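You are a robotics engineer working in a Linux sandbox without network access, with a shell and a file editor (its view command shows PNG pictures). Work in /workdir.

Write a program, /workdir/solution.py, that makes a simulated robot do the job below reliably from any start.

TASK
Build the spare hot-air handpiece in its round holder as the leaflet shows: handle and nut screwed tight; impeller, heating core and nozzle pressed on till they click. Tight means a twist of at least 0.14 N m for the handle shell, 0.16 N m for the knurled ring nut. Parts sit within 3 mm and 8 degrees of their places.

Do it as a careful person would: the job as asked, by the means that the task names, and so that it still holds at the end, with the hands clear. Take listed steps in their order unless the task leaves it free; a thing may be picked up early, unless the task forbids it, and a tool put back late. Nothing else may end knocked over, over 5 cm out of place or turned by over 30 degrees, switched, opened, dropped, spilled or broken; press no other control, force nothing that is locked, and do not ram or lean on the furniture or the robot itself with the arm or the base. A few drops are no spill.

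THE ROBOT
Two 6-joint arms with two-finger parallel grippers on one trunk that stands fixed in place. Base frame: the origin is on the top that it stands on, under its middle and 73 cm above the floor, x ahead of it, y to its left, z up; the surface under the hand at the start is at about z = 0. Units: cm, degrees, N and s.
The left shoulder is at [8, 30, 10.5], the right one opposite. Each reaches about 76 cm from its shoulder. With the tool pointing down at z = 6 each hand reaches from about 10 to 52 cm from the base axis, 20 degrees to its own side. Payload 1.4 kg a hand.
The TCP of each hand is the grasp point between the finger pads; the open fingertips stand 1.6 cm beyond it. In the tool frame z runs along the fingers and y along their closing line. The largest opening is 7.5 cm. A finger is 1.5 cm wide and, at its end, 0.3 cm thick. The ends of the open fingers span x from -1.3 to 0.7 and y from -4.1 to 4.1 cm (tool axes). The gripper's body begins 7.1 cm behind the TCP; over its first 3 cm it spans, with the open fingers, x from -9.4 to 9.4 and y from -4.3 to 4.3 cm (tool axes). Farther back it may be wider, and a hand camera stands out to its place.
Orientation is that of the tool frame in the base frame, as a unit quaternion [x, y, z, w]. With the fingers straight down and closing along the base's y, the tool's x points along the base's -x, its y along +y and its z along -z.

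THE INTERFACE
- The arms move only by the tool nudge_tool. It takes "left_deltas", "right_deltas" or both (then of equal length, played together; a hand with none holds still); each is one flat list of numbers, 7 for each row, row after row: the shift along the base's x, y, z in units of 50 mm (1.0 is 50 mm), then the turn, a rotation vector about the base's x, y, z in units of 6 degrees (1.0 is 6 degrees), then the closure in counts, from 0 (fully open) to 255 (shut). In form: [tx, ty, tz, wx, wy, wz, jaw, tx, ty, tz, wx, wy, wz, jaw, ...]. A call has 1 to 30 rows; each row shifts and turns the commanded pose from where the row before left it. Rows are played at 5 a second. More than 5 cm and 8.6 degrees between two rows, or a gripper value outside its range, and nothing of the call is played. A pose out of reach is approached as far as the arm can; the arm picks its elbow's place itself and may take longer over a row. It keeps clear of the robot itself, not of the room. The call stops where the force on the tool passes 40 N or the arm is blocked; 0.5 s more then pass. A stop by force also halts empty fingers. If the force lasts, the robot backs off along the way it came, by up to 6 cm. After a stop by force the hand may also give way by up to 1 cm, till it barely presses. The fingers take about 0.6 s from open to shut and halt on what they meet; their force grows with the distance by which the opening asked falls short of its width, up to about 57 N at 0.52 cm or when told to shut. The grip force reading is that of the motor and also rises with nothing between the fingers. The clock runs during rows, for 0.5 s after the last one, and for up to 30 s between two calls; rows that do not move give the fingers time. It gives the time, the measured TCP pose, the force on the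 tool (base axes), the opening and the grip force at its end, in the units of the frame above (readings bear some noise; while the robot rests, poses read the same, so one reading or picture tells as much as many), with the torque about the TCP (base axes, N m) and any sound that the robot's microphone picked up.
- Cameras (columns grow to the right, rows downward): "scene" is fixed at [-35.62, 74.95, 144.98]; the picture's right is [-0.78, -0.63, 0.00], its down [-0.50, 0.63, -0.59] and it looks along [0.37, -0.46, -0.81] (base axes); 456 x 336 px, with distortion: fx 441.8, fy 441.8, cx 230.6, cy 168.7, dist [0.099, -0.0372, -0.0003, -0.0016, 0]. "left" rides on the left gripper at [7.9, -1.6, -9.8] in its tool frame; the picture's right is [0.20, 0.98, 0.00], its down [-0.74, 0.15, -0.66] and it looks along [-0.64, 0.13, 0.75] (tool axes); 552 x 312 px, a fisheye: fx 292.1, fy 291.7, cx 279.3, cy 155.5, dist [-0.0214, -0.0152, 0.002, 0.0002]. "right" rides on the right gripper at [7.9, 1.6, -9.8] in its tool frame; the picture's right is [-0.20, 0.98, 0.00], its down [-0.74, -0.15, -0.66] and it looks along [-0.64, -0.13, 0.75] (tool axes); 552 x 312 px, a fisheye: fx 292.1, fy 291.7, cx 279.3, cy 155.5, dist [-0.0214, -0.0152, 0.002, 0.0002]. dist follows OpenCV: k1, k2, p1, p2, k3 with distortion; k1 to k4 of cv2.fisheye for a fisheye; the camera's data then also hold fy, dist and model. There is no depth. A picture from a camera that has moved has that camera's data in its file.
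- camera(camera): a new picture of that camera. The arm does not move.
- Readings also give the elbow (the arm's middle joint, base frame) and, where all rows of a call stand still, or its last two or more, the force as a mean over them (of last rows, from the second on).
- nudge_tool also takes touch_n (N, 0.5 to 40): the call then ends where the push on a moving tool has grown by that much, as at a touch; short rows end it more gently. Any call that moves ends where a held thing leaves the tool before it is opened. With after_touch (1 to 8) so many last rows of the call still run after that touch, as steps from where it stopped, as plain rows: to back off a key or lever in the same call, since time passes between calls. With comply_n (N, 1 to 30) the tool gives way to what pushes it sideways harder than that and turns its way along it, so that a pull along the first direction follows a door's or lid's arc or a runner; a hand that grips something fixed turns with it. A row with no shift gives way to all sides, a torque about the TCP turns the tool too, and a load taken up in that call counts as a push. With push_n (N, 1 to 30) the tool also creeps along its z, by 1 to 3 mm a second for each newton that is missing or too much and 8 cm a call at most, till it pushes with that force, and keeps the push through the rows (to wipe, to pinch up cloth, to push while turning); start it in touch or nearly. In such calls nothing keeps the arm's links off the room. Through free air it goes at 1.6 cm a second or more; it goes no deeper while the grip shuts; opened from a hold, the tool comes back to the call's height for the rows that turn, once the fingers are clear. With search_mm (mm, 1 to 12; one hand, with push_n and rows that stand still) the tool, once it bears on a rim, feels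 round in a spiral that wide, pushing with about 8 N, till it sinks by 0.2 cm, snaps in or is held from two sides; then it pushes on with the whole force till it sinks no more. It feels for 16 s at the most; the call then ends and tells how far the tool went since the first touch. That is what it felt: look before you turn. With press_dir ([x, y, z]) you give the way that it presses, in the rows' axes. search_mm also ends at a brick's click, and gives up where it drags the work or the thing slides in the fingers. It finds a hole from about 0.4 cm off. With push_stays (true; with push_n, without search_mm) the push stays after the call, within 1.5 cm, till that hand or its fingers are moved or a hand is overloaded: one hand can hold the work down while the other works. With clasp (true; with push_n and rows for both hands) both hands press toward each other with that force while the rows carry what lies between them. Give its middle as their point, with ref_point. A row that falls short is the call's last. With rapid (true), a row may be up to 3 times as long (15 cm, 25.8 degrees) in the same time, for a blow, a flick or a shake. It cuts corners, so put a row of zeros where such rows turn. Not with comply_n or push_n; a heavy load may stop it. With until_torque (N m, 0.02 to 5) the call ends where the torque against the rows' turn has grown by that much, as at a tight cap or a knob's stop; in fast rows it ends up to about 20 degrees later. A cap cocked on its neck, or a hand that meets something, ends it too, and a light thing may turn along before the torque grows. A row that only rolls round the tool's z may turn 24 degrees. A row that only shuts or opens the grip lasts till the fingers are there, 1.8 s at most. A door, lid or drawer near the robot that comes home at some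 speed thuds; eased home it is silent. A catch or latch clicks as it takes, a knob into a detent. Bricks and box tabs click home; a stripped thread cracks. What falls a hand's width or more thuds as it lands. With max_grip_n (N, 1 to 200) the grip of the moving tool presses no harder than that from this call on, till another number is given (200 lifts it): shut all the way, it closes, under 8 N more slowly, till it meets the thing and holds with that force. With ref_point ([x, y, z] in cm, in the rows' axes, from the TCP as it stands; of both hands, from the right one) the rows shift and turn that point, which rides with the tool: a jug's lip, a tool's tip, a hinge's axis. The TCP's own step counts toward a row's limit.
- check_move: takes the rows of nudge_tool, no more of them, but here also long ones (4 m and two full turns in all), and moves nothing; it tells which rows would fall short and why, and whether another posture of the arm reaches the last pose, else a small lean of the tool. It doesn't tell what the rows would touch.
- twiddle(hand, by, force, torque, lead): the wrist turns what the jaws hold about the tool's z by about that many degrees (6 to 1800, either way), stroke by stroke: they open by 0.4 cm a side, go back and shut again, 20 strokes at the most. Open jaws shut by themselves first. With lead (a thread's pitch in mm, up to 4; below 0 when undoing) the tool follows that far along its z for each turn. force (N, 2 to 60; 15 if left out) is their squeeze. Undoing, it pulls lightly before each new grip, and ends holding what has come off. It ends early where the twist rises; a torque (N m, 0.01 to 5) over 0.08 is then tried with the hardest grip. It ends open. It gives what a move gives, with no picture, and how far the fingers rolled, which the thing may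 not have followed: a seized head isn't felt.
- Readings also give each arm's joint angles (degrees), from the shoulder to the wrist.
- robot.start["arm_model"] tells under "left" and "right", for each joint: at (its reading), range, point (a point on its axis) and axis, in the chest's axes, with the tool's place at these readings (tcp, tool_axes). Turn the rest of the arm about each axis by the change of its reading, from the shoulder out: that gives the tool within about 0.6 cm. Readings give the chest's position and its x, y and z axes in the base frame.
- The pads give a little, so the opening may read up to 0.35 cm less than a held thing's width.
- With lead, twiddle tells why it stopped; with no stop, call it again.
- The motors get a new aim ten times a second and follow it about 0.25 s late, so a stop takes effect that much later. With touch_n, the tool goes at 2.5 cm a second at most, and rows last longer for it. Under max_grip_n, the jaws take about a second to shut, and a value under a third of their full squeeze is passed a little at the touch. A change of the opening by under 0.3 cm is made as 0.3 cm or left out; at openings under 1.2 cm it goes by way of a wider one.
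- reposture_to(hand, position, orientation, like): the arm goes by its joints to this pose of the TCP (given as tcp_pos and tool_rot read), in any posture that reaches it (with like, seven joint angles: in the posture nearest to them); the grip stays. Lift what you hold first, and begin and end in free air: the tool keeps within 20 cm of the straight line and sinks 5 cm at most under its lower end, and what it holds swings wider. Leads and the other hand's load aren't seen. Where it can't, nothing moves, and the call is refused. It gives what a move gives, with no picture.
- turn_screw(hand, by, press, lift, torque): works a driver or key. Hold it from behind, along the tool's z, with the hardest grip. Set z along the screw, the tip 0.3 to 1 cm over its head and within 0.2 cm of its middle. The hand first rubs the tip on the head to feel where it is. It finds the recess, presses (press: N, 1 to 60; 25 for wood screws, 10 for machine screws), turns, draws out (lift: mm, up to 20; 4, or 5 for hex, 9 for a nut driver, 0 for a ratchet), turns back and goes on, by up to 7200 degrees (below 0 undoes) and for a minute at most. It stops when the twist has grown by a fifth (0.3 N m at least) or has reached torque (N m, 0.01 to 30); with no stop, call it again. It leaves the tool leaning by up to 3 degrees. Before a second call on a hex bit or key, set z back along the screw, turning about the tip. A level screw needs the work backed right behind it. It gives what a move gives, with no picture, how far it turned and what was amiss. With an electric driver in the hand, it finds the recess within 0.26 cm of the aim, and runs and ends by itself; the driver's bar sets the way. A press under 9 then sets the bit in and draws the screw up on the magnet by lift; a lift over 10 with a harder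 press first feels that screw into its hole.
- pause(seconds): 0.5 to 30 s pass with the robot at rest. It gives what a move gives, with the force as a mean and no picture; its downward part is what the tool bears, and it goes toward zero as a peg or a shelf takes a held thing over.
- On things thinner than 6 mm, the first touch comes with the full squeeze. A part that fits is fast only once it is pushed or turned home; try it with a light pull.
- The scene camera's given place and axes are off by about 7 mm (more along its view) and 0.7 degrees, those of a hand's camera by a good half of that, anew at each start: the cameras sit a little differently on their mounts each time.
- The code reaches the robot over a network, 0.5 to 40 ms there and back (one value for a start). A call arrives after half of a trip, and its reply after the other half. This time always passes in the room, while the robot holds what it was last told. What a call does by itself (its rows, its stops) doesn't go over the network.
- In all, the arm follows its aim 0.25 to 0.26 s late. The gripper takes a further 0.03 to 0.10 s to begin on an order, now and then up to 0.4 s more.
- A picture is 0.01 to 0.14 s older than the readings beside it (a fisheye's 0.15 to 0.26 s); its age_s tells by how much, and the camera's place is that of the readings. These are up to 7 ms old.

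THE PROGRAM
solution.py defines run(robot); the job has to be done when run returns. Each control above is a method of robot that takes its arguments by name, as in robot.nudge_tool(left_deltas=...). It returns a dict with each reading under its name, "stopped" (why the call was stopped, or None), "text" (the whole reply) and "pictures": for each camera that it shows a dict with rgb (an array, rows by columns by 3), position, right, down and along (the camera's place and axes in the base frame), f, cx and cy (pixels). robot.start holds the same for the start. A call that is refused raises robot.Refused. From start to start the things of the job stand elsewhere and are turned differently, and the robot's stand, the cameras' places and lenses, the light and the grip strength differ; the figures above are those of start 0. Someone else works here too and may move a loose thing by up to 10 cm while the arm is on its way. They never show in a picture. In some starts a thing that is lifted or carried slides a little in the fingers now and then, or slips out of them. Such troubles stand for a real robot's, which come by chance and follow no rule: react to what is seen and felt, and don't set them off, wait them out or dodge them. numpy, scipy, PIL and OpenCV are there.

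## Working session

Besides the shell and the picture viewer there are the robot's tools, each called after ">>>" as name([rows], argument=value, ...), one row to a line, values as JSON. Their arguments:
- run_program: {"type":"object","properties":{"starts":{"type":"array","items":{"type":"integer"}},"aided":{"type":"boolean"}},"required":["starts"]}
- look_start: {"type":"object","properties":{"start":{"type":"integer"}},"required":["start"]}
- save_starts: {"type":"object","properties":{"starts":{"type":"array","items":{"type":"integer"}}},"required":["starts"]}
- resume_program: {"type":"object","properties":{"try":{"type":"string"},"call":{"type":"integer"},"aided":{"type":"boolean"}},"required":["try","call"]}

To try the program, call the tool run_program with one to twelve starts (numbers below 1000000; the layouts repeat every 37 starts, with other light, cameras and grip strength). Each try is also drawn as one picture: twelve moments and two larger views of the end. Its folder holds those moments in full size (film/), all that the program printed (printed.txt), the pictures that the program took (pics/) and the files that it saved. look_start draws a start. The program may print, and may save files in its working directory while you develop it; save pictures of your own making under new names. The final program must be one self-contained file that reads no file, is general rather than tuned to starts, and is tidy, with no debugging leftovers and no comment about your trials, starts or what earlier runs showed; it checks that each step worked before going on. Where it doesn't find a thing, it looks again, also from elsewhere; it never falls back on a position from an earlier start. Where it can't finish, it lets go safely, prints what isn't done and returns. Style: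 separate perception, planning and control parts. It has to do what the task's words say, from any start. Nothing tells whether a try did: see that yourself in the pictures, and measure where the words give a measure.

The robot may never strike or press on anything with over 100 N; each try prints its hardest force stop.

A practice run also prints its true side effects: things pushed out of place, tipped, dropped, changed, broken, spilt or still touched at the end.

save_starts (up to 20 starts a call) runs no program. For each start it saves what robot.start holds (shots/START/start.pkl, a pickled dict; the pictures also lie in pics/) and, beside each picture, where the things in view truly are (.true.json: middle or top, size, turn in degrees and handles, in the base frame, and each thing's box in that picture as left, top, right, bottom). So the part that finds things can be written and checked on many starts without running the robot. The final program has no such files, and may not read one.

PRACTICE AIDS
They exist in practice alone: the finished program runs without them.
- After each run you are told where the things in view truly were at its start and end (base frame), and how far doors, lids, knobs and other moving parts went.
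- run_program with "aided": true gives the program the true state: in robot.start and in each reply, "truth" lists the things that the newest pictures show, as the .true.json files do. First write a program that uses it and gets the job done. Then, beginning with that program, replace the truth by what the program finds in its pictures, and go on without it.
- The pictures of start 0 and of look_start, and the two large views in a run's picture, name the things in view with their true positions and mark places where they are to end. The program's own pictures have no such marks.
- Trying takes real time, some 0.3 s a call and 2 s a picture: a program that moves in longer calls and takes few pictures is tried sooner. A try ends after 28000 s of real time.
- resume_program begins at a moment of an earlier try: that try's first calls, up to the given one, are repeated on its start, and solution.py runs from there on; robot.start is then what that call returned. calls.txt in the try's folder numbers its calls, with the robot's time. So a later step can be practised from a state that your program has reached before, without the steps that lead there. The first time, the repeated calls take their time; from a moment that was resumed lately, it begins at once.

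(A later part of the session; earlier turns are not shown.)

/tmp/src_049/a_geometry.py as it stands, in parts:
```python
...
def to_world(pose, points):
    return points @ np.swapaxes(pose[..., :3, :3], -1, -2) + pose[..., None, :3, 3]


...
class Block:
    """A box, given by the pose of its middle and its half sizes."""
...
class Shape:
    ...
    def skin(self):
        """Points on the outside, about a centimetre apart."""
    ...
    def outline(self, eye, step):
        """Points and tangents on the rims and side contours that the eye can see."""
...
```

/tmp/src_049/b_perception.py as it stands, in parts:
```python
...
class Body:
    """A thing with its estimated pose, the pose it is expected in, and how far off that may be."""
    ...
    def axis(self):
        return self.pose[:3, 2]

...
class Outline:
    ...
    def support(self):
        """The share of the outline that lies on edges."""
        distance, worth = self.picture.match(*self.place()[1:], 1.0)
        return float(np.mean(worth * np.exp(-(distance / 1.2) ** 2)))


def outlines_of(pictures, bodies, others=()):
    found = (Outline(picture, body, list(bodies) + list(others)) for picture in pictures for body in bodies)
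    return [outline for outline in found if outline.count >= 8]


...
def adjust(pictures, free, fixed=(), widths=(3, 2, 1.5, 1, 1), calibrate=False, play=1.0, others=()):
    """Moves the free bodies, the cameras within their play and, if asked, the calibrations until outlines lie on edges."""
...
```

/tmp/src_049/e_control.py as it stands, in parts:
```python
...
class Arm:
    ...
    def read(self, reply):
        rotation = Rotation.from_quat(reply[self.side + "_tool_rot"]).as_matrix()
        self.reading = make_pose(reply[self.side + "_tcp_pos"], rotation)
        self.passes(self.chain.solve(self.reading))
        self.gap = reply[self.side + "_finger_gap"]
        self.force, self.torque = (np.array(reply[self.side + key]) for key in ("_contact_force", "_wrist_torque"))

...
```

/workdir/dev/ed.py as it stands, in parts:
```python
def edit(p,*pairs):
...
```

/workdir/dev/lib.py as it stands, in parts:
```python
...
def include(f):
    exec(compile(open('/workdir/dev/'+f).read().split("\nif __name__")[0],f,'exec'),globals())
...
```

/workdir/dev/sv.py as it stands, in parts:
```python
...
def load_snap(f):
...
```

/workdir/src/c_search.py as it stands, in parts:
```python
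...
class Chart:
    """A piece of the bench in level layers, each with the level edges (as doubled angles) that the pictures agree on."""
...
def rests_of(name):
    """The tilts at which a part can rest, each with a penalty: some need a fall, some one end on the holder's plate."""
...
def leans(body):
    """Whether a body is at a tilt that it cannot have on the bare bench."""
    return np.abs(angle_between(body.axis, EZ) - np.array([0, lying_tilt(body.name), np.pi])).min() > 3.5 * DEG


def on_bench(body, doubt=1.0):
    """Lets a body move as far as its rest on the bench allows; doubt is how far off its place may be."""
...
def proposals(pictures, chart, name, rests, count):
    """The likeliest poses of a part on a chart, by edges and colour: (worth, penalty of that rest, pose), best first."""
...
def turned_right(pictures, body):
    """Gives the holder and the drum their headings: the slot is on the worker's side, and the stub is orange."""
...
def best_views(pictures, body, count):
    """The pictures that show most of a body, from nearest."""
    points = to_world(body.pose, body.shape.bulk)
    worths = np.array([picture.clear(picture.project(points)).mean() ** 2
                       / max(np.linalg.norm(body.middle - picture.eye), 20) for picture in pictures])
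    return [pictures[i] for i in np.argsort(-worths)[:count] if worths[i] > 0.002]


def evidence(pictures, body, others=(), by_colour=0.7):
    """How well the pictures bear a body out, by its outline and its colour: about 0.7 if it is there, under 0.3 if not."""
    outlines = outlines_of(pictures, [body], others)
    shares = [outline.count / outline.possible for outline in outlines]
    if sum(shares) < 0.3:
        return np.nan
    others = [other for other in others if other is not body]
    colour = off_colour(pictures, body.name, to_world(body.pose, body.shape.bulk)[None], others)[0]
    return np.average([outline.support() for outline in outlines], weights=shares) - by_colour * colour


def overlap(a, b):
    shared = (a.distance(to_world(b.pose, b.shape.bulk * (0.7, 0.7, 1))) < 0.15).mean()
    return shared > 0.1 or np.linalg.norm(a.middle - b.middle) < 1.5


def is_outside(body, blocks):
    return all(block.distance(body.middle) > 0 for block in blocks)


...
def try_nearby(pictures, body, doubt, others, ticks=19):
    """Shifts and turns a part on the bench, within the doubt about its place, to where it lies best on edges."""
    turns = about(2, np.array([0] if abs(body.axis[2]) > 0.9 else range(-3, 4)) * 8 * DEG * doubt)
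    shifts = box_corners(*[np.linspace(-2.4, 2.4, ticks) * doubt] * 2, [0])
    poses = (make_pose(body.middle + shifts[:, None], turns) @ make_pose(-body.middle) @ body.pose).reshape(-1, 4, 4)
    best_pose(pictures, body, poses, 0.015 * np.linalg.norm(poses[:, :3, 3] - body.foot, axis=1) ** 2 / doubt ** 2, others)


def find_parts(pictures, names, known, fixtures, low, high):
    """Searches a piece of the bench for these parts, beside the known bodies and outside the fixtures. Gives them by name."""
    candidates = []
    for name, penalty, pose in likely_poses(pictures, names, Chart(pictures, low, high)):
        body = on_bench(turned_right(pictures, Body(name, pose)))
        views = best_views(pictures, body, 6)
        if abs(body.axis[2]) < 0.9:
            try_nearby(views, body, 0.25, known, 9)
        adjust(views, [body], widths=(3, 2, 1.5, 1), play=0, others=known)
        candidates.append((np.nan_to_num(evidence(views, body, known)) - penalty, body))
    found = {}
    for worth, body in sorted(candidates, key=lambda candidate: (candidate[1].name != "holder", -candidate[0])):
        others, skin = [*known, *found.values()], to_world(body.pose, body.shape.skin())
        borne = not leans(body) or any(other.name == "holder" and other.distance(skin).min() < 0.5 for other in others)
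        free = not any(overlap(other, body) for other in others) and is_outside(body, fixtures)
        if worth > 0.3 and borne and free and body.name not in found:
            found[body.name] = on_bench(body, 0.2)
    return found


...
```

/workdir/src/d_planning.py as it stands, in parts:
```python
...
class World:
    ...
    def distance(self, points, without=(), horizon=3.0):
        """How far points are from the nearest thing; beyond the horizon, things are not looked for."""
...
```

```bash
cd /workdir && cat /tmp/t7.py && cat dev/fin.py && cat src/f_job.py
```

```text
exec(open('/workdir/dev/lib.py').read()); include('sv.py')
import time
fs=sorted(glob.glob('/workdir/runs/05[01]*/s*_search.pkl'))[int(sys.argv[1])::2]
rng=np.random.default_rng(int(sys.argv[1]))
for f in fs:
    st,cal,pics,W=load_snap(f); low,high=st['box']
    if len(pics)>5: continue
    adjust(pics, [], W.bodies, (3, 2, 1.5), play=1.5)
    chart=Chart(pics,low,high); miss=list(st['missing'])
    fix=[Block(p,h) for p,h in st['fix']]
    out=[]; t0=time.time()
    for name in miss+list(rng.choice([n for n in SHAPES if n not in miss and n!='holder'],3,replace=False)):
        tm=np.array(st['truth'][name]['centre']) if name in miss else np.full(3,999.)
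        R=[]
        for i,(w,pen,pose) in enumerate(proposals(pics,chart,name,rests_of(name),20)):
            b=on_bench(turned_right(pics,Body(name,pose))); views=best_views(pics,b,6)
            if abs(b.axis[2])<0.9: try_nearby(views,b,0.25,W.bodies,9)
            adjust(views,[b],widths=(3,2,1.5,1),play=0,others=W.bodies)
            ev=np.nan_to_num(evidence(views,b,W.bodies))-pen
            borne = not leans(b) or W.built['holder'].distance(to_world(b.pose,b.shape.skin())).min()<0.5
            if borne and not any(overlap(o,b) for o in W.bodies) and is_outside(b,fix): R.append((ev,i,np.linalg.norm(b.middle-tm)<3))
        tr=max([r for r in R if r[2]],default=(0,-1)); fa=max([r for r in R if not r[2]],default=(0,-1)); f4=max([r for r in R if not r[2] and r[1]<4],default=(0,-1))
        out.append('%s%s F %.2f@%d (%.2f)'%(name,' T %.2f@%d'%tr[:2] if name in miss else '',fa[0],fa[1],f4[0]))
    print(f[18:33],'%.0fs'%(time.time()-t0),' | '.join(out),flush=True)
import glob,re,ast,collections
src=''.join(open(f).read() for f in sorted(glob.glob('/workdir/src/[a-f]_*.py')))
src=''.join(l for l in src.splitlines(True) if '#DEV' not in l)
src=re.sub(r'\n\n\n(    def |    @)',r'\n\n\1',src)
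src=re.sub(r'\n{4,}','\n\n\n',src)
open('/workdir/solution.py','w').write(src)
tree=ast.parse(src)
loads=collections.Counter([n.id for n in ast.walk(tree) if isinstance(n,ast.Name) and isinstance(n.ctx,ast.Load)]+[n.attr for n in ast.walk(tree) if isinstance(n,ast.Attribute) and isinstance(n.ctx,ast.Load)])
for n in ast.walk(tree):
    if isinstance(n,(ast.FunctionDef,ast.ClassDef)) and not loads[n.name] and not n.name.startswith('__'): print('unused def',n.name)
    if isinstance(n,ast.Attribute) and isinstance(n.ctx,ast.Store) and not loads[n.attr]: print('unused attr',n.attr)
    if isinstance(n,ast.FunctionDef):
        used={x.id for x in ast.walk(n) if isinstance(x,ast.Name) and isinstance(x.ctx,ast.Load)}
        for x in ast.walk(n):
            if isinstance(x,ast.Name) and isinstance(x.ctx,ast.Store) and x.id not in used and x.id!='_': print('unused var',n.name,x.id)
        for a in n.args.args:
            if a.arg not in used and a.arg!='self': print('unused arg',n.name,a.arg)
for n in tree.body+[m for c in tree.body if isinstance(c,ast.ClassDef) for m in c.body]:
    if isinstance(n,ast.Assign):
        for x in ast.walk(n):
            if isinstance(x,ast.Name) and isinstance(x.ctx,ast.Store) and not loads[x.id]: print('unused const',x.id)
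L=src.split('\n'); print(len(L),'lines; longest',max(map(len,L)),'; over 130:',sum(len(l)>130 for l in L),'; over 120:',sum(len(l)>120 for l in L))


class Scout:
    """Moves the arms through free air, and keeps the world up to date from their pictures."""

    def __init__(self, robot):
        self.rig, self.world = Rig(robot), World()
        self.arms, self.furniture = self.rig.arms, ROBOT_BLOCKS
        self.missing = {}  # the parts that are lost from sight, each with the place where it was last, if there is one

    def note(self, *words): pass  #DEV

    def room_round(self, arm):
        """The function that gives the room round an arm, and round its load, in any postures."""
        other = self.rig.other(arm)
        spheres = arm_spheres(other.calibration, other.q)
        load = None if arm.held is None else to_world(inverse(arm.grip), arm.held.shape.skin())
        return lambda q: room_for(self.world, arm.calibration, q, arm.gap, spheres, load)

    def travel(self, arm, goals):
        """Takes the arm to the first of these postures to which there is a free route. Gives its number."""
        barred = []
        for number, goal in enumerate(np.atleast_2d(goals)[:4]):
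            for _ in range(4):
                corners = plan_route(self.room_round(arm), arm.calibration, arm.q, goal, barred)
                if corners is None:
                    break
                barred.append(arm.follow(corners))
                if barred[-1] is None:
                    return number
        raise NoWay(f"there is no free way for the {arm.side} arm")

    def park(self, arm, clear_of=None):
        """Takes an arm out of the way, also of a posture that the other arm is going to have."""
        goals = parking(arm.calibration)
        room = self.room_round(arm)(goals).min(1)
        if clear_of is not None:
            spheres = arm_spheres(self.rig.other(arm).calibration, clear_of)
            room = np.minimum(room, arms_apart(arm_spheres(arm.calibration, goals), spheres) - 3)
        goals = goals[np.argsort(-np.minimum(room, 3), kind="stable")]
        if np.abs(arm.q - goals[0]).max() > 3 * DEG:
            self.travel(arm, goals)

    def look_round(self):
        """Pictures of the whole bench."""
        pictures = []
        for arm in self.arms.values():
            self.park(self.rig.other(arm))
            postures = sweep(arm.side)
            for posture in postures[self.room_round(arm)(postures).min(1) > 1.5]:
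                with contextlib.suppress(Setback):
                    self.travel(arm, posture)
                    pictures.append(self.rig.picture(arm))
        return pictures

    def look_at(self, target, ranges, count):
        """Pictures of a place from different sides."""
        pictures = []
        for arm in sorted(self.arms.values(), key=lambda arm: np.linalg.norm(arm.chain.base - target)):
            with contextlib.suppress(Setback):
                while len(pictures) < count:
                    other = self.rig.other(arm)
                    self.park(other)
                    self.travel(arm, plan_view(self.world, arm.calibration, arm.q, arm.gap, rings(target, 1.5, (-1.5, 1.5)),
                                               arm_spheres(other.calibration, other.q), ranges,
                                               [target - picture.eye for picture in pictures]))
                    pictures.append(self.rig.picture(arm))
        return pictures

    def watch(self, arm, tools, step, height, across=None):
        """Brings the other hand's camera, if it can, to where it sees the step's part at this height from the side.

        It looks square to a direction: unless one is given, to that in which the part can slide between the fingers.
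        """
        watcher, shape = self.rig.other(arm), SHAPES[step.name]
        spheres = np.vstack([arm_spheres(arm.calibration, arm.calibration.solve(tool)) for tool in tools])
        heights = np.r_[-1.2, np.linspace(0, min(shape.height, 5), 3)]
        points = rings(self.world.built["holder"].at(height), width_of(step.name) / 2, heights)
        postures = plan_view(self.world, watcher.calibration, watcher.q, watcher.gap, points, spheres, FROM_THE_SIDE,
                             [np.cross(EZ, tools[0][:3, 1]) if across is None else across], [(tools[0], arm.gap, arm.side)])
        with contextlib.suppress(NoWay):
            self.travel(watcher, postures)

    def survey(self):
        """Looks the bench over, calibrates the arms on what they see, and finds the holder and the parts."""
        self.world.fixtures = ROBOT_BLOCKS + keep_out(0, 90, 13.5, 34)
        for arm in self.arms.values():
            arm.slide(raised(arm.calibration, arm.tool), 3)
        pictures = self.look_round()
        calibrate_roughly(pictures)
        calibrate_on_landmarks(pictures, (0, BENCH[0, 1]), BENCH[1])
        with contextlib.suppress(Setback):
            self.park(self.arms["right"])
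        found = find_all(pictures, {})
        if "holder" not in found:
            for y in np.linspace(*BENCH[:, 1], 7)[1:-1]:
                pictures += self.look_at(np.r_[BENCH[:, 0].mean(), y, 0], FROM_ABOVE, 2)
            found = find_all(pictures, found)
        if "holder" not in found:
            raise Setback("the holder was not found")
        holder = self.world.built["holder"] = found.pop("holder")
        self.furniture = ROBOT_BLOCKS + find_leaflets(pictures, holder) + find_trays(Chart(pictures, *self.workplace))
        self.world.loose = {name: body for name, body in found.items() if is_outside(body, self.furniture)}
        self.missing = {step.name: None for step in STEPS if step.name not in self.world.loose}
        self.world.fixtures = self.furniture + neighbours(self.world)
        self.note("survey", pictures)  #DEV

    @property
    def workplace(self):
        """The corners of the piece of the bench on which the parts can be."""
        return np.c_[BENCH[:, 0], self.world.built["holder"].foot[1] + np.array([-47, 50])]

    def review(self, pictures):
        """Checks the loose parts that new pictures show well. Those that are not where they were become missing."""
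        for body in list(self.world.loose.values()):
            views = [view for view in best_views(pictures, body, 4) if np.linalg.norm(view.eye - body.middle) < 38
                     and not view.hidden_by_links(body.middle[None], 6.5).any()]
            if views and follow_part(views, body, [other for other in self.world.bodies if other is not body])[1] < 0.2:
                self.note("gone", body, views)  #DEV
                self.lose(body.name, body.middle)

    def lose(self, name, place):
        self.world.loose.pop(name, None)
        self.missing[name] = place

    def search(self, pictures, low, high):
        """Searches a piece of the bench for all missing parts."""
        self.note("search", pictures, low, high)  #DEV
        adjust(pictures, [], self.world.bodies, (3, 2, 1.5), play=1.5)
        self.review(pictures)
        for name, body in find_parts(pictures, list(self.missing), self.world.bodies, self.furniture, low, high).items():
            self.world.loose[name] = body
            del self.missing[name]
            self.note("found", body, pictures)  #DEV
        self.world.fixtures = self.furniture + neighbours(self.world)

    def look_over(self, name, place):
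        """Searches round a place from above, keeping clear of wherever the part may stand there."""
        place = np.r_[np.clip(place[:2], *self.workplace), 0]
        self.world.unseen = [Block(make_pose(place), (11, 11, max(SHAPES[name].height, 2 * SHAPES[name].radius)))]
        pictures = self.look_at(place, FROM_ABOVE, 3)
        self.world.unseen = []
        if pictures:
            self.search(pictures, *np.clip([place[:2] - 17, place[:2] + 17], *self.workplace))

    def look_for(self, name):
        """Looks for a missing part round the place where it was last, then all over the bench, then piece by piece."""
        place, self.missing[name] = self.missing[name], None
        if place is not None:
            self.look_over(name, place)
        if name in self.missing:
            self.search(self.look_round(), *self.workplace)
        for ahead, aside in itertools.product((-6, -26, 14), (0, 24, -24)):
            if name in self.missing:
                self.look_over(name, self.world.built["holder"].foot + (ahead, aside, 0))


GRIP_FORCE = {"drum": 35, "motor": 25, "damper": 15, "impeller": 25, "handle": 40, "sleeve": 15, "trim": 20, "core": 30,
              "mica": 15, "barrel": 25, "insulator": 15, "nut": 25, "guard": 20, "nozzle": 30}
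# The pads slip before a thread is harmed under the screwing grip. The last turn is slow, with a firmer one.
SCREWING_GRIP, TIGHTENING_GRIP, TIGHT_TORQUE, PRESSING_GRIP, HARDEST_PRESS = 25, 40, 0.25, 50, 32
# Where to try next, as twists from the place seen, when a part lands on a rim.
PECKS = [np.r_[radius * heading(bearing * DEG), 0, 0, spin * DEG] for radius, bearing, spin in (
    (0, 0, 0), (0, 0, 0), (0.1, 0, 4), (0.1, 120, -4), (0.1, 240, 0), (0.18, 60, 8), (0.18, 180, -8), (0.18, 300, 0))]
HEIGHT_TOLERANCE, ATTEMPTS = 0.2, 9


class Worker(Scout):
    """What the hands do with one part: take it, set it down, slide it on, press it, screw it."""

    intent = None  # the arm that was last sent to work somewhere, and its tool pose there

    def approach(self, arm, tool, gap, distance=BACK_OFF):
        """Brings the open hand to stand off from a grip, and takes a picture from there."""
        goal, self.intent = arm.calibration.solve(backed_off(tool, distance)), (arm.side, tool)
        self.park(self.rig.other(arm), goal)
        self.travel(arm, goal)
        arm.open_to(gap)
        return self.rig.picture(arm)

    def close_in(self, arm, tool):
        """Slides the open fingers round a part."""
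        arm.engaged = True
        arm.slide(backed_off(tool, 1.8), touch_n=10)
        arm.settle(backed_off(tool, 1.6), 0.15)
        arm.tare()
        arm.slide(backed_off(tool, 0.3), 0.5, touch_n=10)
        if not arm.settle(tool, 0.06) and way(arm.lead, arm.free_lead) < 1:  # it is only the joints that stick and slip
            arm.settle(tool, 0.15)
        if np.linalg.norm(twist_between(arm.tool, tool)[:3]) > 0.35:
            self.note("MET", twist_between(arm.tool, tool), way(arm.lead, arm.free_lead), arm.push, arm.force)  #DEV
            raise Setback(f"the {arm.side} hand's fingers met something")

    def pinch(self, arm, name, force):
        arm.shut(force)
        if not -0.45 < arm.gap - width_of(name) < 0.2:
            raise Setback(f"the fingers did not close on the {name}")

    def hold(self, arm, body, pose):
        """Notes that the hand holds a body, which the pads have centred from this pose in tool axes."""
        centred = make_pose(pose[:3, 3] * (1, 0, 1), swing(pose[:3, 2], unit(pose[:3, 2] * (1, 0, 1))) @ pose[:3, :3])
        arm.held, arm.grip = body, inverse(centred)

    def take(self, name, plan):
        """Takes a loose part from the bench, if it is still where the plan has it."""
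        arm, planned = self.arms[plan.side], self.world.loose[name]
        picture = self.approach(arm, skewed(planned.pose @ plan.grip, plan.skew), plan.gap)
        body, worth = follow_part([picture], planned, [other for other in self.world.bodies if other is not planned])
        self.note("take", name, picture, body, twist_between(planned.pose, body.pose), worth)  #DEV
        if not worth > 0.25 or name == "drum" and stub_doubts([picture], body, body.pose[None]) > STUB_HIDDEN:
            self.lose(name, planned.middle)
        self.review([picture])
        if any(place is not None for place in self.missing.values()):
            raise Moved("a part is not where it was")
        self.world.loose[name] = body
< truncated lines 262-403 >
...       height, guide, jams, caught = min(step.mouth + step.lead_in, arm.load[2, 3]), None, 0, False
        low_enough = step.rest + early + np.clip((step.mouth - step.rest - early) / 2, 0.25, 0.4)
        for number, peck in enumerate(PECKS, tries):
            if guide is not None:
                self.hover(arm, step, guide, height + 0.4, 0.1)
            guide = nudged(self.measure(arm, step, twice=number % 3 == 1), peck)
            if caught and arm.held.foot[2] < low_enough:
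                return
            self.hover(arm, step, guide, height + 0.25, 0.04)
            self.descend(arm, step, guide, step.rest + (early or -0.3))
            height = arm.load[2, 3]
            jams, caught = jams + is_deep(step, height), caught or is_caught(step, height)
            centred = caught or np.linalg.norm(to_local(guide, arm.load[:3, 3])[:2]) < 0.33
            if height < low_enough and centred or jams == 2:
                return
        if not caught:
            raise Setback(f"the {step.name} does not slide home")

    def regrip(self, arm, body, grip, distance):
        """Puts the open fingers round a part on the stack. Gives its pose as the arm's readings would have it."""
        picture = self.approach(arm, body.pose @ grip, open_gap(body.name, 0.55), distance)
        holder, *stack = self.world.built.values()
        register(picture, [holder] + stack)
        adjust([picture], stack, [holder], (2, 1.5, 1), play=2)
        self.note("take", body.name, picture, body, np.zeros(6), 0.0)  #DEV
        axis = EZ if angle_between(body.axis, EZ) < COCKED else body.axis
        seen = arm.tool @ inverse(picture.tool) @ make_pose(body.foot, swing(body.axis, axis) @ body.pose[:3, :3])
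        self.close_in(arm, seen @ grip)
        return seen

    def reach_for(self, step):
        """Puts the open fingers round the step's part on the stack, with a stiff arm. Gives the arm and the part's pose."""
        body = self.world.built[step.name]
        cost, side, grip = plan_press(self.world, self.rig.calibrations, body)
        self.note("PRESS", cost, side, (body.pose @ grip)[:3, 2])  #DEV
        if not np.isfinite(cost):
            raise Setback(f"no hand can reach the {step.name} on the stack")
        return self.arms[side], self.regrip(self.arms[side], body, grip, 3.5)

    def press(self, arm, step):
        """Presses the part between the fingers straight down, harder and harder. Tells whether it clicked."""
        self.pinch(arm, step.name, PRESSING_GRIP)
        arm.tare()
        start = arm.tool
        for _ in range(HARDEST_PRESS // 3):
            sunk = start[2, 3] - arm.tool[2, 3]
            if self.rig.clicked or sunk > step.rest - step.seat + 1.5:
                break
            drift = arm.calibration.solve(shifted(start, -sunk * EZ)) - arm.calibration.solve(arm.tool)
            if arm.play([arm.motors + 0.7 * drift] * 2, rests=2, lead=arm.lead + arm.lead_for(3))["stopped"]:
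                break
            self.note("   press", twist_between(start, arm.tool), arm.push, arm.force)  #DEV
        arm.relax()
        return self.rig.clicked

    def stroke(self, arm, name, centre, angle, pace, force):
        """Grips a part and turns it clockwise, pressing lightly. Gives why that stopped, if it did, and the last twist."""
        self.pinch(arm, name, force)
        arm.tare()
        reply = arm.circle(centre, -angle, pace, rests=2, lead=arm.lead + arm.lead_for(2), until_torque=TIGHT_TORQUE)
        twist = arm.torque[2]
        self.note("   stroke", arm.torque, arm.force, arm.gap, arm.tool[2, 3], force)  #DEV
        arm.relax()
        return reply["stopped"] or "", twist

    def screw(self, step):
        """Turns a part clockwise, stroke by stroke, until a slow stroke is stopped by the twist. Gives the arm."""
        body = self.world.built[step.name]
        cost, side, grips = plan_strokes(self.world, self.rig.calibrations, body)
        self.note("STROKES", cost, side, len(grips), (body.pose @ grips[0])[:3, 2])  #DEV
        if not np.isfinite(cost):
            raise Setback(f"no hand can turn the {step.name}")
        arm, span, turned, snug = self.arms[side], (len(grips) - 1) * 15 * DEG, 0, False
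        seen = self.regrip(arm, body, grips[0], BACK_OFF)
        while turned < 4.5 * 2 * np.pi:
            start = shifted(seen, -np.clip(seen[2, 3] - step.seat, 0, min(0.03 * turned, 0.3)) * EZ) @ grips[0]
            arm.circle(seen[:3, 3], wrap(azimuth(start[:3, 1]) - azimuth(arm.tool[:3, 1])))
            arm.settle(start, 0.1)
            angle, pace, force = (28 * DEG, DEG, TIGHTENING_GRIP) if snug else (span, 7 * DEG, SCREWING_GRIP)
            stop, twist = self.stroke(arm, step.name, seen[:3, 3], angle, pace, force)
            if snug and "torque" in stop:
                self.let_go(arm, step.name)
                return arm
            arm.open_to(open_gap(step.name, 0.55))
            turned, snug = turned + angle, bool(stop) or twist > TIGHT_TORQUE / 2
        raise Setback(f"the {step.name} does not come tight")


class Job(Worker):
    """The steps of the leaflet in their order, each one checked, and tried in other ways until it has worked."""

    def __init__(self, robot):
        super().__init__(robot)
        self.done = []

    def run(self):
        try:
            self.survey()
            for step in STEPS:
                self.do(step)
                self.done.append(step.name)
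                self.note("done", step)  #DEV
        except TROUBLES as setback:
            print(f"Stopped, as {setback}. Not done:", ", ".join(step.name for step in STEPS[len(self.done):]))
        for arm in self.arms.values():
            with contextlib.suppress(*TROUBLES):
                self.free_hand(arm)
            with contextlib.suppress(*TROUBLES):
                self.park(arm)

    def do(self, step):
        self.rig.clicked, self.world.mishaps = False, []
        for attempt in range(ATTEMPTS):
            try:
                if attempt:
                    self.recover()
                if step.name == "handle" and step.name not in self.world.built:
                    self.make_room(step)
                if step.name not in self.world.built:
                    self.put_on(step)
                return self.finish(step)
            except TROUBLES as setback:
                print(f"Trying again, as {setback}.")
                if self.intent is not None and not isinstance(setback, Moved):
                    self.world.mishaps.append(self.intent)
                self.intent = None
                self.note("SETBACK", setback)  #DEV
        raise Setback(f"the {step.name} could not be fitted")

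    def free_hand(self, arm):
        """Sets down what a hand holds, or leaves it on its guide, or takes the open hand back from what it has met."""
        if arm.held is not None:
            name, place, step = arm.held.name, arm.load[:3, 3], STEPS[len(self.done)]
            over_stack = name == step.name and np.linalg.norm((place - self.world.built["holder"].foot)[:2]) < 1.5
            if over_stack and (arm.slipped or is_caught(step, place[2])):
                self.world.build(step, step.rest)
                return self.let_go(arm, name)
            if not arm.slipped:
                arm.slide(shifted(arm.tool, over_stack * max(self.world.top + HOVER - place[2], 0) * EZ), 0.6)
                tools = plan_set_down(self.world, arm.calibration, name, arm.grip)
                if len(tools) == 0:
                    raise Setback(f"there is no place for the {name}")
                return self.set_down(arm, tools[:4])
            arm.held = None
            self.lose(name, place)
        if arm.engaged:
            self.withdraw(arm, arm.opening, 3.5)

    def recover(self):
        """Frees the hands after a setback, and finds out where the parts are."""
        for arm in self.arms.values():
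            self.free_hand(arm)
        if self.world.leaning:
            self.straighten()
        for name in [name for name, place in self.missing.items() if place is not None]:
            if name in self.missing:
                self.look_for(name)

    def rebuild(self):
        """Notes that the stack stands upright. Gives the steps whose parts are on it."""
        steps = [step for step in STEPS if step.name in self.world.built]
        for step in steps:
            self.world.build(step, step.seat if step.name in self.done else step.rest)
        return steps

    def straighten(self):
        """Looks at the stack from the side. If it still leans, takes it by a part and stands it upright."""
        pictures = self.look_at(self.world.built["holder"].at(0.7 * self.world.top), FROM_THE_SIDE, 3)
        step = [step for step in self.rebuild() if stays_put(step)][-1]
        body = self.world.built[step.name]
        upright = body.pose
        if find_lean(pictures, list(self.world.built.values())):
            self.note("LEAN", step.name, pictures, body)  #DEV
            arm, _ = self.reach_for(step)
            self.pinch(arm, step.name, GRIP_FORCE[step.name])
            arm.slide(upright @ inverse(body.pose) @ arm.tool, 0.3, rests=2, touch_n=15)
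            self.let_go(arm, step.name, 3.5)
            self.rebuild()
        self.world.leaning = False

    def shift_aside(self, name):
        plan = Transfers(self.world, self.rig.calibrations, name).aside()
        self.note("ASIDE", name, plan.cost)  #DEV
        if np.isfinite(plan.cost):
            self.set_down(self.take(name, plan), (plan.goal @ plan.grip)[None])

    def make_room(self, step):
        """Moves those parts away from the holder that no hand could take once the stack has grown."""
        for later in STEPS[STEPS.index(step) + 1:]:
            body = self.world.loose.get(later.name)
            if body is not None and np.linalg.norm(body.middle - self.world.built["holder"].foot) < 13:
                plan = Transfers(world_at(self.world, later), self.rig.calibrations, later.name).to_stack(later)
                if plan.cost > 2 * RELAY_COST + 4:
                    self.shift_aside(later.name)

    def put_on(self, step):
        """Takes the step's part, by way of the bench if it needs another grip, and slides it on its guide."""
        if step.name in self.missing:
            self.look_for(step.name)
        if step.name in self.missing:  # nowhere on the bench, so the stack is the place to look
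            del self.missing[step.name]
            self.world.build(step, step.rest)
            return
        for _ in range(4):
            plan = Transfers(self.world, self.rig.calibrations, step.name).to_stack(step)
            self.note("PLAN", step.name, plan)  #DEV
            if not np.isfinite(plan.cost):
                self.clear_round(step.name)
            elif plan.early is None:
                self.set_down(self.take(step.name, plan), (plan.goal @ plan.grip)[None])
            else:
                arm = self.take(step.name, plan)
                return self.slide_on(arm, step, self.bring(arm, step, plan))
        raise Setback(f"there is no way to bring the {step.name} to the stack")

    def clear_round(self, name):
        """Moves a part that is hemmed in, or else one of its nearest neighbours."""
        place = self.world.loose[name].middle
        for body in sorted(self.world.loose.values(), key=lambda body: body.distance(place))[:3]:
            self.shift_aside(body.name)
            if self.world.loose[body.name] is not body:
                return
        self.lose(name, place)
        raise Setback(f"no hand can take the {name} where it is seen")

    def slide_on(self, arm, step, early):
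        """Lowers the held part to its rest, presses it home if this grip allows, and lets go."""
        for tries in range(3):
            self.lower(arm, step, early, tries)
            if step.finish != "click" or early or stays_put(step) and press_cost(arm.calibration, arm.tool) > REGRIP_COST + 1:
                break
            if self.press(arm, step) or stays_put(step):
                break
            arm.slide(shifted(arm.tool, (step.mouth + 0.6 - arm.load[2, 3]) * EZ), 0.6)
        else:
            raise Setback(f"the {step.name} did not click")
        self.world.build(step, step.seat if self.rig.clicked else step.rest)
        self.let_go(arm, step.name)

    def height_on_stack(self, step, expected):
        """How high the step's part sits. If the cameras do not confirm what is expected, one looks from elsewhere."""
        pictures = [self.rig.picture(arm) for arm in self.arms.values()]
        for again in (False, True):
            part = self.world.build(step, expected)
            if again:
                pictures = self.look_at(part.middle, FROM_THE_SIDE, 3) or pictures
            self.check_stack(pictures, [part])
            worth = find_on_stack(pictures, part, [body for body in self.world.built.values() if body is not part],
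                                  np.arange(step.seat - 0.3, step.mouth + 0.3, 0.05), np.array([7, 13, 20] * again) * DEG)
            self.note("HEIGHT", step.name, pictures, part, expected, worth)  #DEV
            height = part.foot[2] + part.shape.radius * max(angle_between(part.axis, EZ) - COCKED, 0)
            if worth > 0.33 and abs(height - expected) < HEIGHT_TOLERANCE:
                return self.world.build(step, expected).foot[2]
        if not worth > 0.22:
            self.lose(step.name, self.world.built.pop(step.name).middle)
            raise Setback(f"the {step.name} is not on the stack")
        return height

    def finish(self, step):
        """Checks that the part has come to its rest, then presses or screws it home, and checks that too."""
        clicked = step.finish == "click" and self.rig.clicked
        if self.height_on_stack(step, step.seat if clicked else step.rest) > step.rest + HEIGHT_TOLERANCE and not clicked:
            arm, seen = self.reach_for(step)
            self.pinch(arm, step.name, GRIP_FORCE[step.name])
            self.hold(arm, self.world.built.pop(step.name), inverse(arm.tool) @ seen)
            self.watch(arm, [arm.tool, self.aim(arm, step, self.world.built[step.guide].pose, step.rest)], step, seen[2, 3])
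            self.slide_on(arm, step, self.release_height(arm, step, 0))
            raise Setback(f"the {step.name} had stuck")
        if step.finish == "click" and not clicked:
            arm, _ = self.reach_for(step)
            clicked = self.press(arm, step)
            self.let_go(arm, step.name, 3.5)
            if not clicked:
                raise Setback(f"the {step.name} did not click")
        elif step.finish == "screw":
            arm = self.screw(step)
            self.watch(arm, [arm.tool], step, step.seat)
            if self.height_on_stack(step, step.seat) > step.seat + HEIGHT_TOLERANCE:
                raise Setback(f"the {step.name} is not home")
        self.world.build(step, step.seat)


def run(robot):
    Job(robot).run()
```

```bash
cd /workdir && export OMP_NUM_THREADS=1 OPENBLAS_NUM_THREADS=1 && cat > /tmp/t8.py <<'EOF'
exec(open('/workdir/dev/lib.py').read()); include('sv.py')
import time
fs=sorted(glob.glob('/workdir/runs/05[01]*/s*_search.pkl'))[int(sys.argv[1])::2]
for f in fs:
    st,cal,pics,W=load_snap(f); low,high=st['box']
    if len(pics)>5: continue
    adjust(pics, [], W.bodies, (3, 2, 1.5), play=1.5)
    chart=Chart(pics,low,high); miss=list(st['missing'])
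    fix=[Block(p,h) for p,h in st['fix']]
    out=[]; t0=time.time()
    for name in dict.fromkeys(miss+['nozzle']):
        tm=np.array(st['truth'][name]['centre']) if name in miss else np.full(3,999.)
        R=[]
        for i,(w,pen,pose) in enumerate(proposals(pics,chart,name,rests_of(name),20)):
            b=on_bench(turned_right(pics,Body(name,pose))); views=best_views(pics,b,6)
            if abs(b.axis[2])<0.9: try_nearby(views,b,0.25,W.bodies,9)
            adjust(views,[b],widths=(3,2,1.5,1),play=0,others=W.bodies)
            ev=np.nan_to_num(evidence(views,b,W.bodies))-pen
            sh=sum(o.count/o.possible for o in outlines_of(views,[b],W.bodies))
            borne = not leans(b) or W.built['holder'].distance(to_world(b.pose,b.shape.skin())).min()<0.5
            if borne and not any(overlap(o,b) for o in W.bodies) and is_outside(b,fix): R.append((ev,i,np.linalg.norm(b.middle-tm)<3,sh))
        tr=max([r for r in R if r[2]],default=(0,-1,0,0)); fa=max([r for r in R if not r[2]],default=(0,-1,0,0))
        out.append('%s%s F %.2f@%d sh %.2f'%(name,' T %.2f@%d sh %.2f'%(tr[0],tr[1],tr[3]) if name in miss else '',fa[0],fa[1],fa[3]))
    print(f[18:33],'%.0fs'%(time.time()-t0),' | '.join(out),flush=True)
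EOF
(timeout 500 python /tmp/t8.py 0 > /tmp/t8_0.txt 2>&1 &) ; timeout 500 python /tmp/t8.py 1 > /tmp/t8_1.txt 2>&1; sleep 10; cat /tmp/t8_0.txt /tmp/t8_1.txt
```

```text
start140/s0655_ 3s insulator T 0.55@0 sh 3.00 F 0.19@14 sh 0.44 | nozzle F 0.28@0 sh 3.00
start59/s0221_s 3s impeller T 0.86@0 sh 3.00 F 0.08@10 sh 2.00 | nozzle F 0.03@18 sh 3.00
start66/s0084_s 4s drum T 0.69@0 sh 1.93 F 0.13@3 sh 1.34 | nozzle F 0.06@9 sh 2.75
start66/s0701_s 3s insulator T 0.50@0 sh 3.00 F 0.24@1 sh 1.80 | nozzle F 0.16@0 sh 3.00
start67/s0657_s 3s insulator T 0.80@0 sh 2.42 F 0.10@13 sh 1.00 | nozzle F 0.17@0 sh 2.55
start96/s0327_s 5s handle T 0.57@0 sh 3.00 F 0.18@10 sh 2.00 | nozzle F -0.01@8 sh 1.49
start224/s0084_ 3s drum T 0.55@0 sh 2.30 F 0.08@1 sh 1.47 | nozzle F 0.19@5 sh 1.27
start226/s0147_ 2s motor T 0.39@8 sh 2.88 F 0.29@0 sh 0.98 | nozzle F 0.02@16 sh 2.00
start226/s0225_ 3s motor T 0.20@5 sh 2.00 F 0.13@14 sh 2.67 | nozzle F 0.07@6 sh 1.86
start227/s0100_ 3s drum T 0.46@0 sh 3.00 F 0.10@11 sh 1.70 | nozzle F 0.14@4 sh 1.00
start227/s0799_ 2s nut T 0.66@0 sh 2.78 F 0.20@4 sh 1.00 | nozzle F 0.00@12 sh 3.00
start228/s0906_ 3s guard T 0.74@0 sh 3.00 F 0.18@8 sh 1.00 | nozzle F 0.03@12 sh 3.00
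start230/s0404_ 3s sleeve T 0.62@0 sh 2.46 F -0.05@4 sh 1.83 | nozzle F 0.08@4 sh 1.57
start140/s0885_ 3s guard T 0.63@0 sh 3.00 F 0.18@12 sh 1.93 | nozzle F 0.04@15 sh 2.00
start59/s0465_s 4s sleeve T 0.77@0 sh 2.91 F -0.12@3 sh 3.00 | nozzle F 0.33@4 sh 1.00
start66/s0629_s 3s barrel T 0.82@0 sh 1.42 F 0.24@3 sh 1.00 | nozzle F 0.20@11 sh 2.09
start66/s0947_s 2s nozzle T 0.59@0 sh 2.45 F -0.06@18 sh 3.00
start70/s0704_s 3s insulator T 0.73@0 sh 2.00 F 0.09@3 sh 2.50 | nozzle F 0.30@0 sh 2.00
start222/s0943_ 2s nozzle T 0.68@0 sh 0.57 F 0.09@12 sh 3.00
start226/s0126_ 3s motor T 0.54@0 sh 3.00 F 0.33@1 sh 0.95 | nozzle F 0.05@10 sh 2.76
start226/s1014_ 2s nozzle T 0.53@0 sh 3.00 F 0.02@17 sh 3.00
start227/s0125_ 4s drum T 0.46@0 sh 2.93 F 0.03@1 sh 2.47 | nozzle F 0.55@2 sh 0.73
start228/s0141_ 3s motor T 0.51@3 sh 2.56 F 0.20@14 sh 3.00 | nozzle F 0.00@-1 sh 0.00
start229/s0098_ 5s drum T 0.51@0 sh 3.00 F -0.03@4 sh 2.85 | nozzle F 0.05@8 sh 2.62
start231/s0139_ 3s motor T 0.44@8 sh 3.00 F 0.14@14 sh 2.31 | nozzle F 0.44@15 sh 1.00
```

```bash
cd /workdir && export OMP_NUM_THREADS=1 OPENBLAS_NUM_THREADS=1 && cp -r src /tmp/src_052 && cat > /tmp/e4.py <<'EOF'
exec(open('dev/ed.py').read())
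edit('c_search.py',
('''def evidence(pictures, body, others=(), by_colour=0.7):
    """How well the pictures bear a body out, by its outline and its colour: about 0.7 if it is there, under 0.3 if not."""
''','''def evidence(pictures, body, others=(), by_colour=0.7, enough=0):
    """How well the pictures bear a body out, by its outline and its colour: about 0.7 if it is there, under 0.3 if not.

    It counts for less where all that they show of its outline does not add up to enough whole views.
    """
'''),
('''    return np.average([outline.support() for outline in outlines], weights=shares) - by_colour * colour
''','''    support = np.average([outline.support() for outline in outlines], weights=shares)
    return support - by_colour * colour - 0.3 * max(enough - sum(shares), 0)
'''),
('''evidence(views, body, known)) - penalty, body))''','''evidence(views, body, known, enough=1.6)) - penalty, body))'''))
EOF
python /tmp/e4.py; cat dev/t30.py; ls -d runs/05[01]*
```

```text
exec(open('/workdir/dev/lib.py').read()); include('sv.py')
import sys,time
for f in sys.argv[1:]:
    st,cal,pics,W=load_snap(f+'/s*survey.pkl'); t=time.time()
    found=find_all(pics,{})
    T=st['truth']; E={n:(b.middle-(lambda P:P[:3,3]+P[:3,2]*b.shape.height/2)(truth_pose(T[n])))[:2] for n,b in found.items() if n in T}
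    m=np.median(list(E.values()),0)
    print(f,'missing',[n for n in SHAPES if n not in found],'wrong',{n:(found[n].middle.round(0)) for n,e in E.items() if np.linalg.norm(e-m)>1.5},'%.0fs'%(time.time()-t),flush=True)
    if '33' in f:
        W.loose['nut']=found['nut']; step=[s for s in STEPS if s.name=='nut'][0]
        p=Transfers(world_at(W,step),cal,'nut').to_stack(step); print(p.cost,p.side,p.early,p.skew)
runs/050_start107
runs/050_start140
runs/050_start144
runs/050_start59
runs/050_start66
runs/050_start67
runs/050_start70
runs/050_start96
runs/051_start222
runs/051_start223
runs/051_start224
runs/051_start225
runs/051_start226
runs/051_start227
runs/051_start228
runs/051_start229
runs/051_start230
runs/051_start231
runs/051_start232
runs/051_start233
```

```bash
cd /workdir && export OMP_NUM_THREADS=1 OPENBLAS_NUM_THREADS=1 && (timeout 560 python dev/t30.py runs/050_* runs/051_start22[23] > /tmp/t30a.txt 2>&1 &); timeout 560 python dev/t30.py runs/051_start22[4-9] runs/051_start23[0-2] > /tmp/t30b.txt 2>&1; sleep 15; cat /tmp/t30a.txt /tmp/t30b.txt
```

```text
runs/050_start107 missing [] wrong {} 39s
runs/050_start140 missing [] wrong {} 39s
runs/050_start144 missing [] wrong {} 38s
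runs/050_start59 missing [] wrong {} 38s
runs/050_start66 missing [] wrong {} 38s
runs/050_start67 missing [] wrong {} 37s
runs/050_start70 missing [] wrong {} 36s
runs/050_start96 missing [] wrong {} 35s
runs/051_start222 missing [] wrong {} 36s
runs/051_start224 missing [] wrong {} 39s
runs/051_start225 missing [] wrong {} 40s
runs/051_start226 missing [] wrong {} 38s
runs/051_start227 missing [] wrong {} 40s
runs/051_start228 missing [] wrong {} 39s
runs/051_start229 missing [] wrong {} 38s
runs/051_start230 missing [] wrong {} 36s
runs/051_start231 missing [] wrong {} 35s
runs/051_start232 missing [] wrong {} 35s
```

```bash
cd /workdir && python dev/fin.py && cp solution.py /tmp/final_v3.py && python -c "import ast;ast.parse(open('solution.py').read())" && grep -n "DEV\|truth\|open(\|pickle\|import " solution.py | head -20
```

```text
unused arg holder_marks eye
2807 lines; longest 126 ; over 130: 0 ; over 120: 68
6:import contextlib
7:import functools
8:import itertools
9:from collections import namedtuple
11:import cv2
12:import numpy as np
13:from scipy.optimize import least_squares
14:from scipy.spatial import ConvexHull
15:from scipy.spatial.transform import Rotation
```

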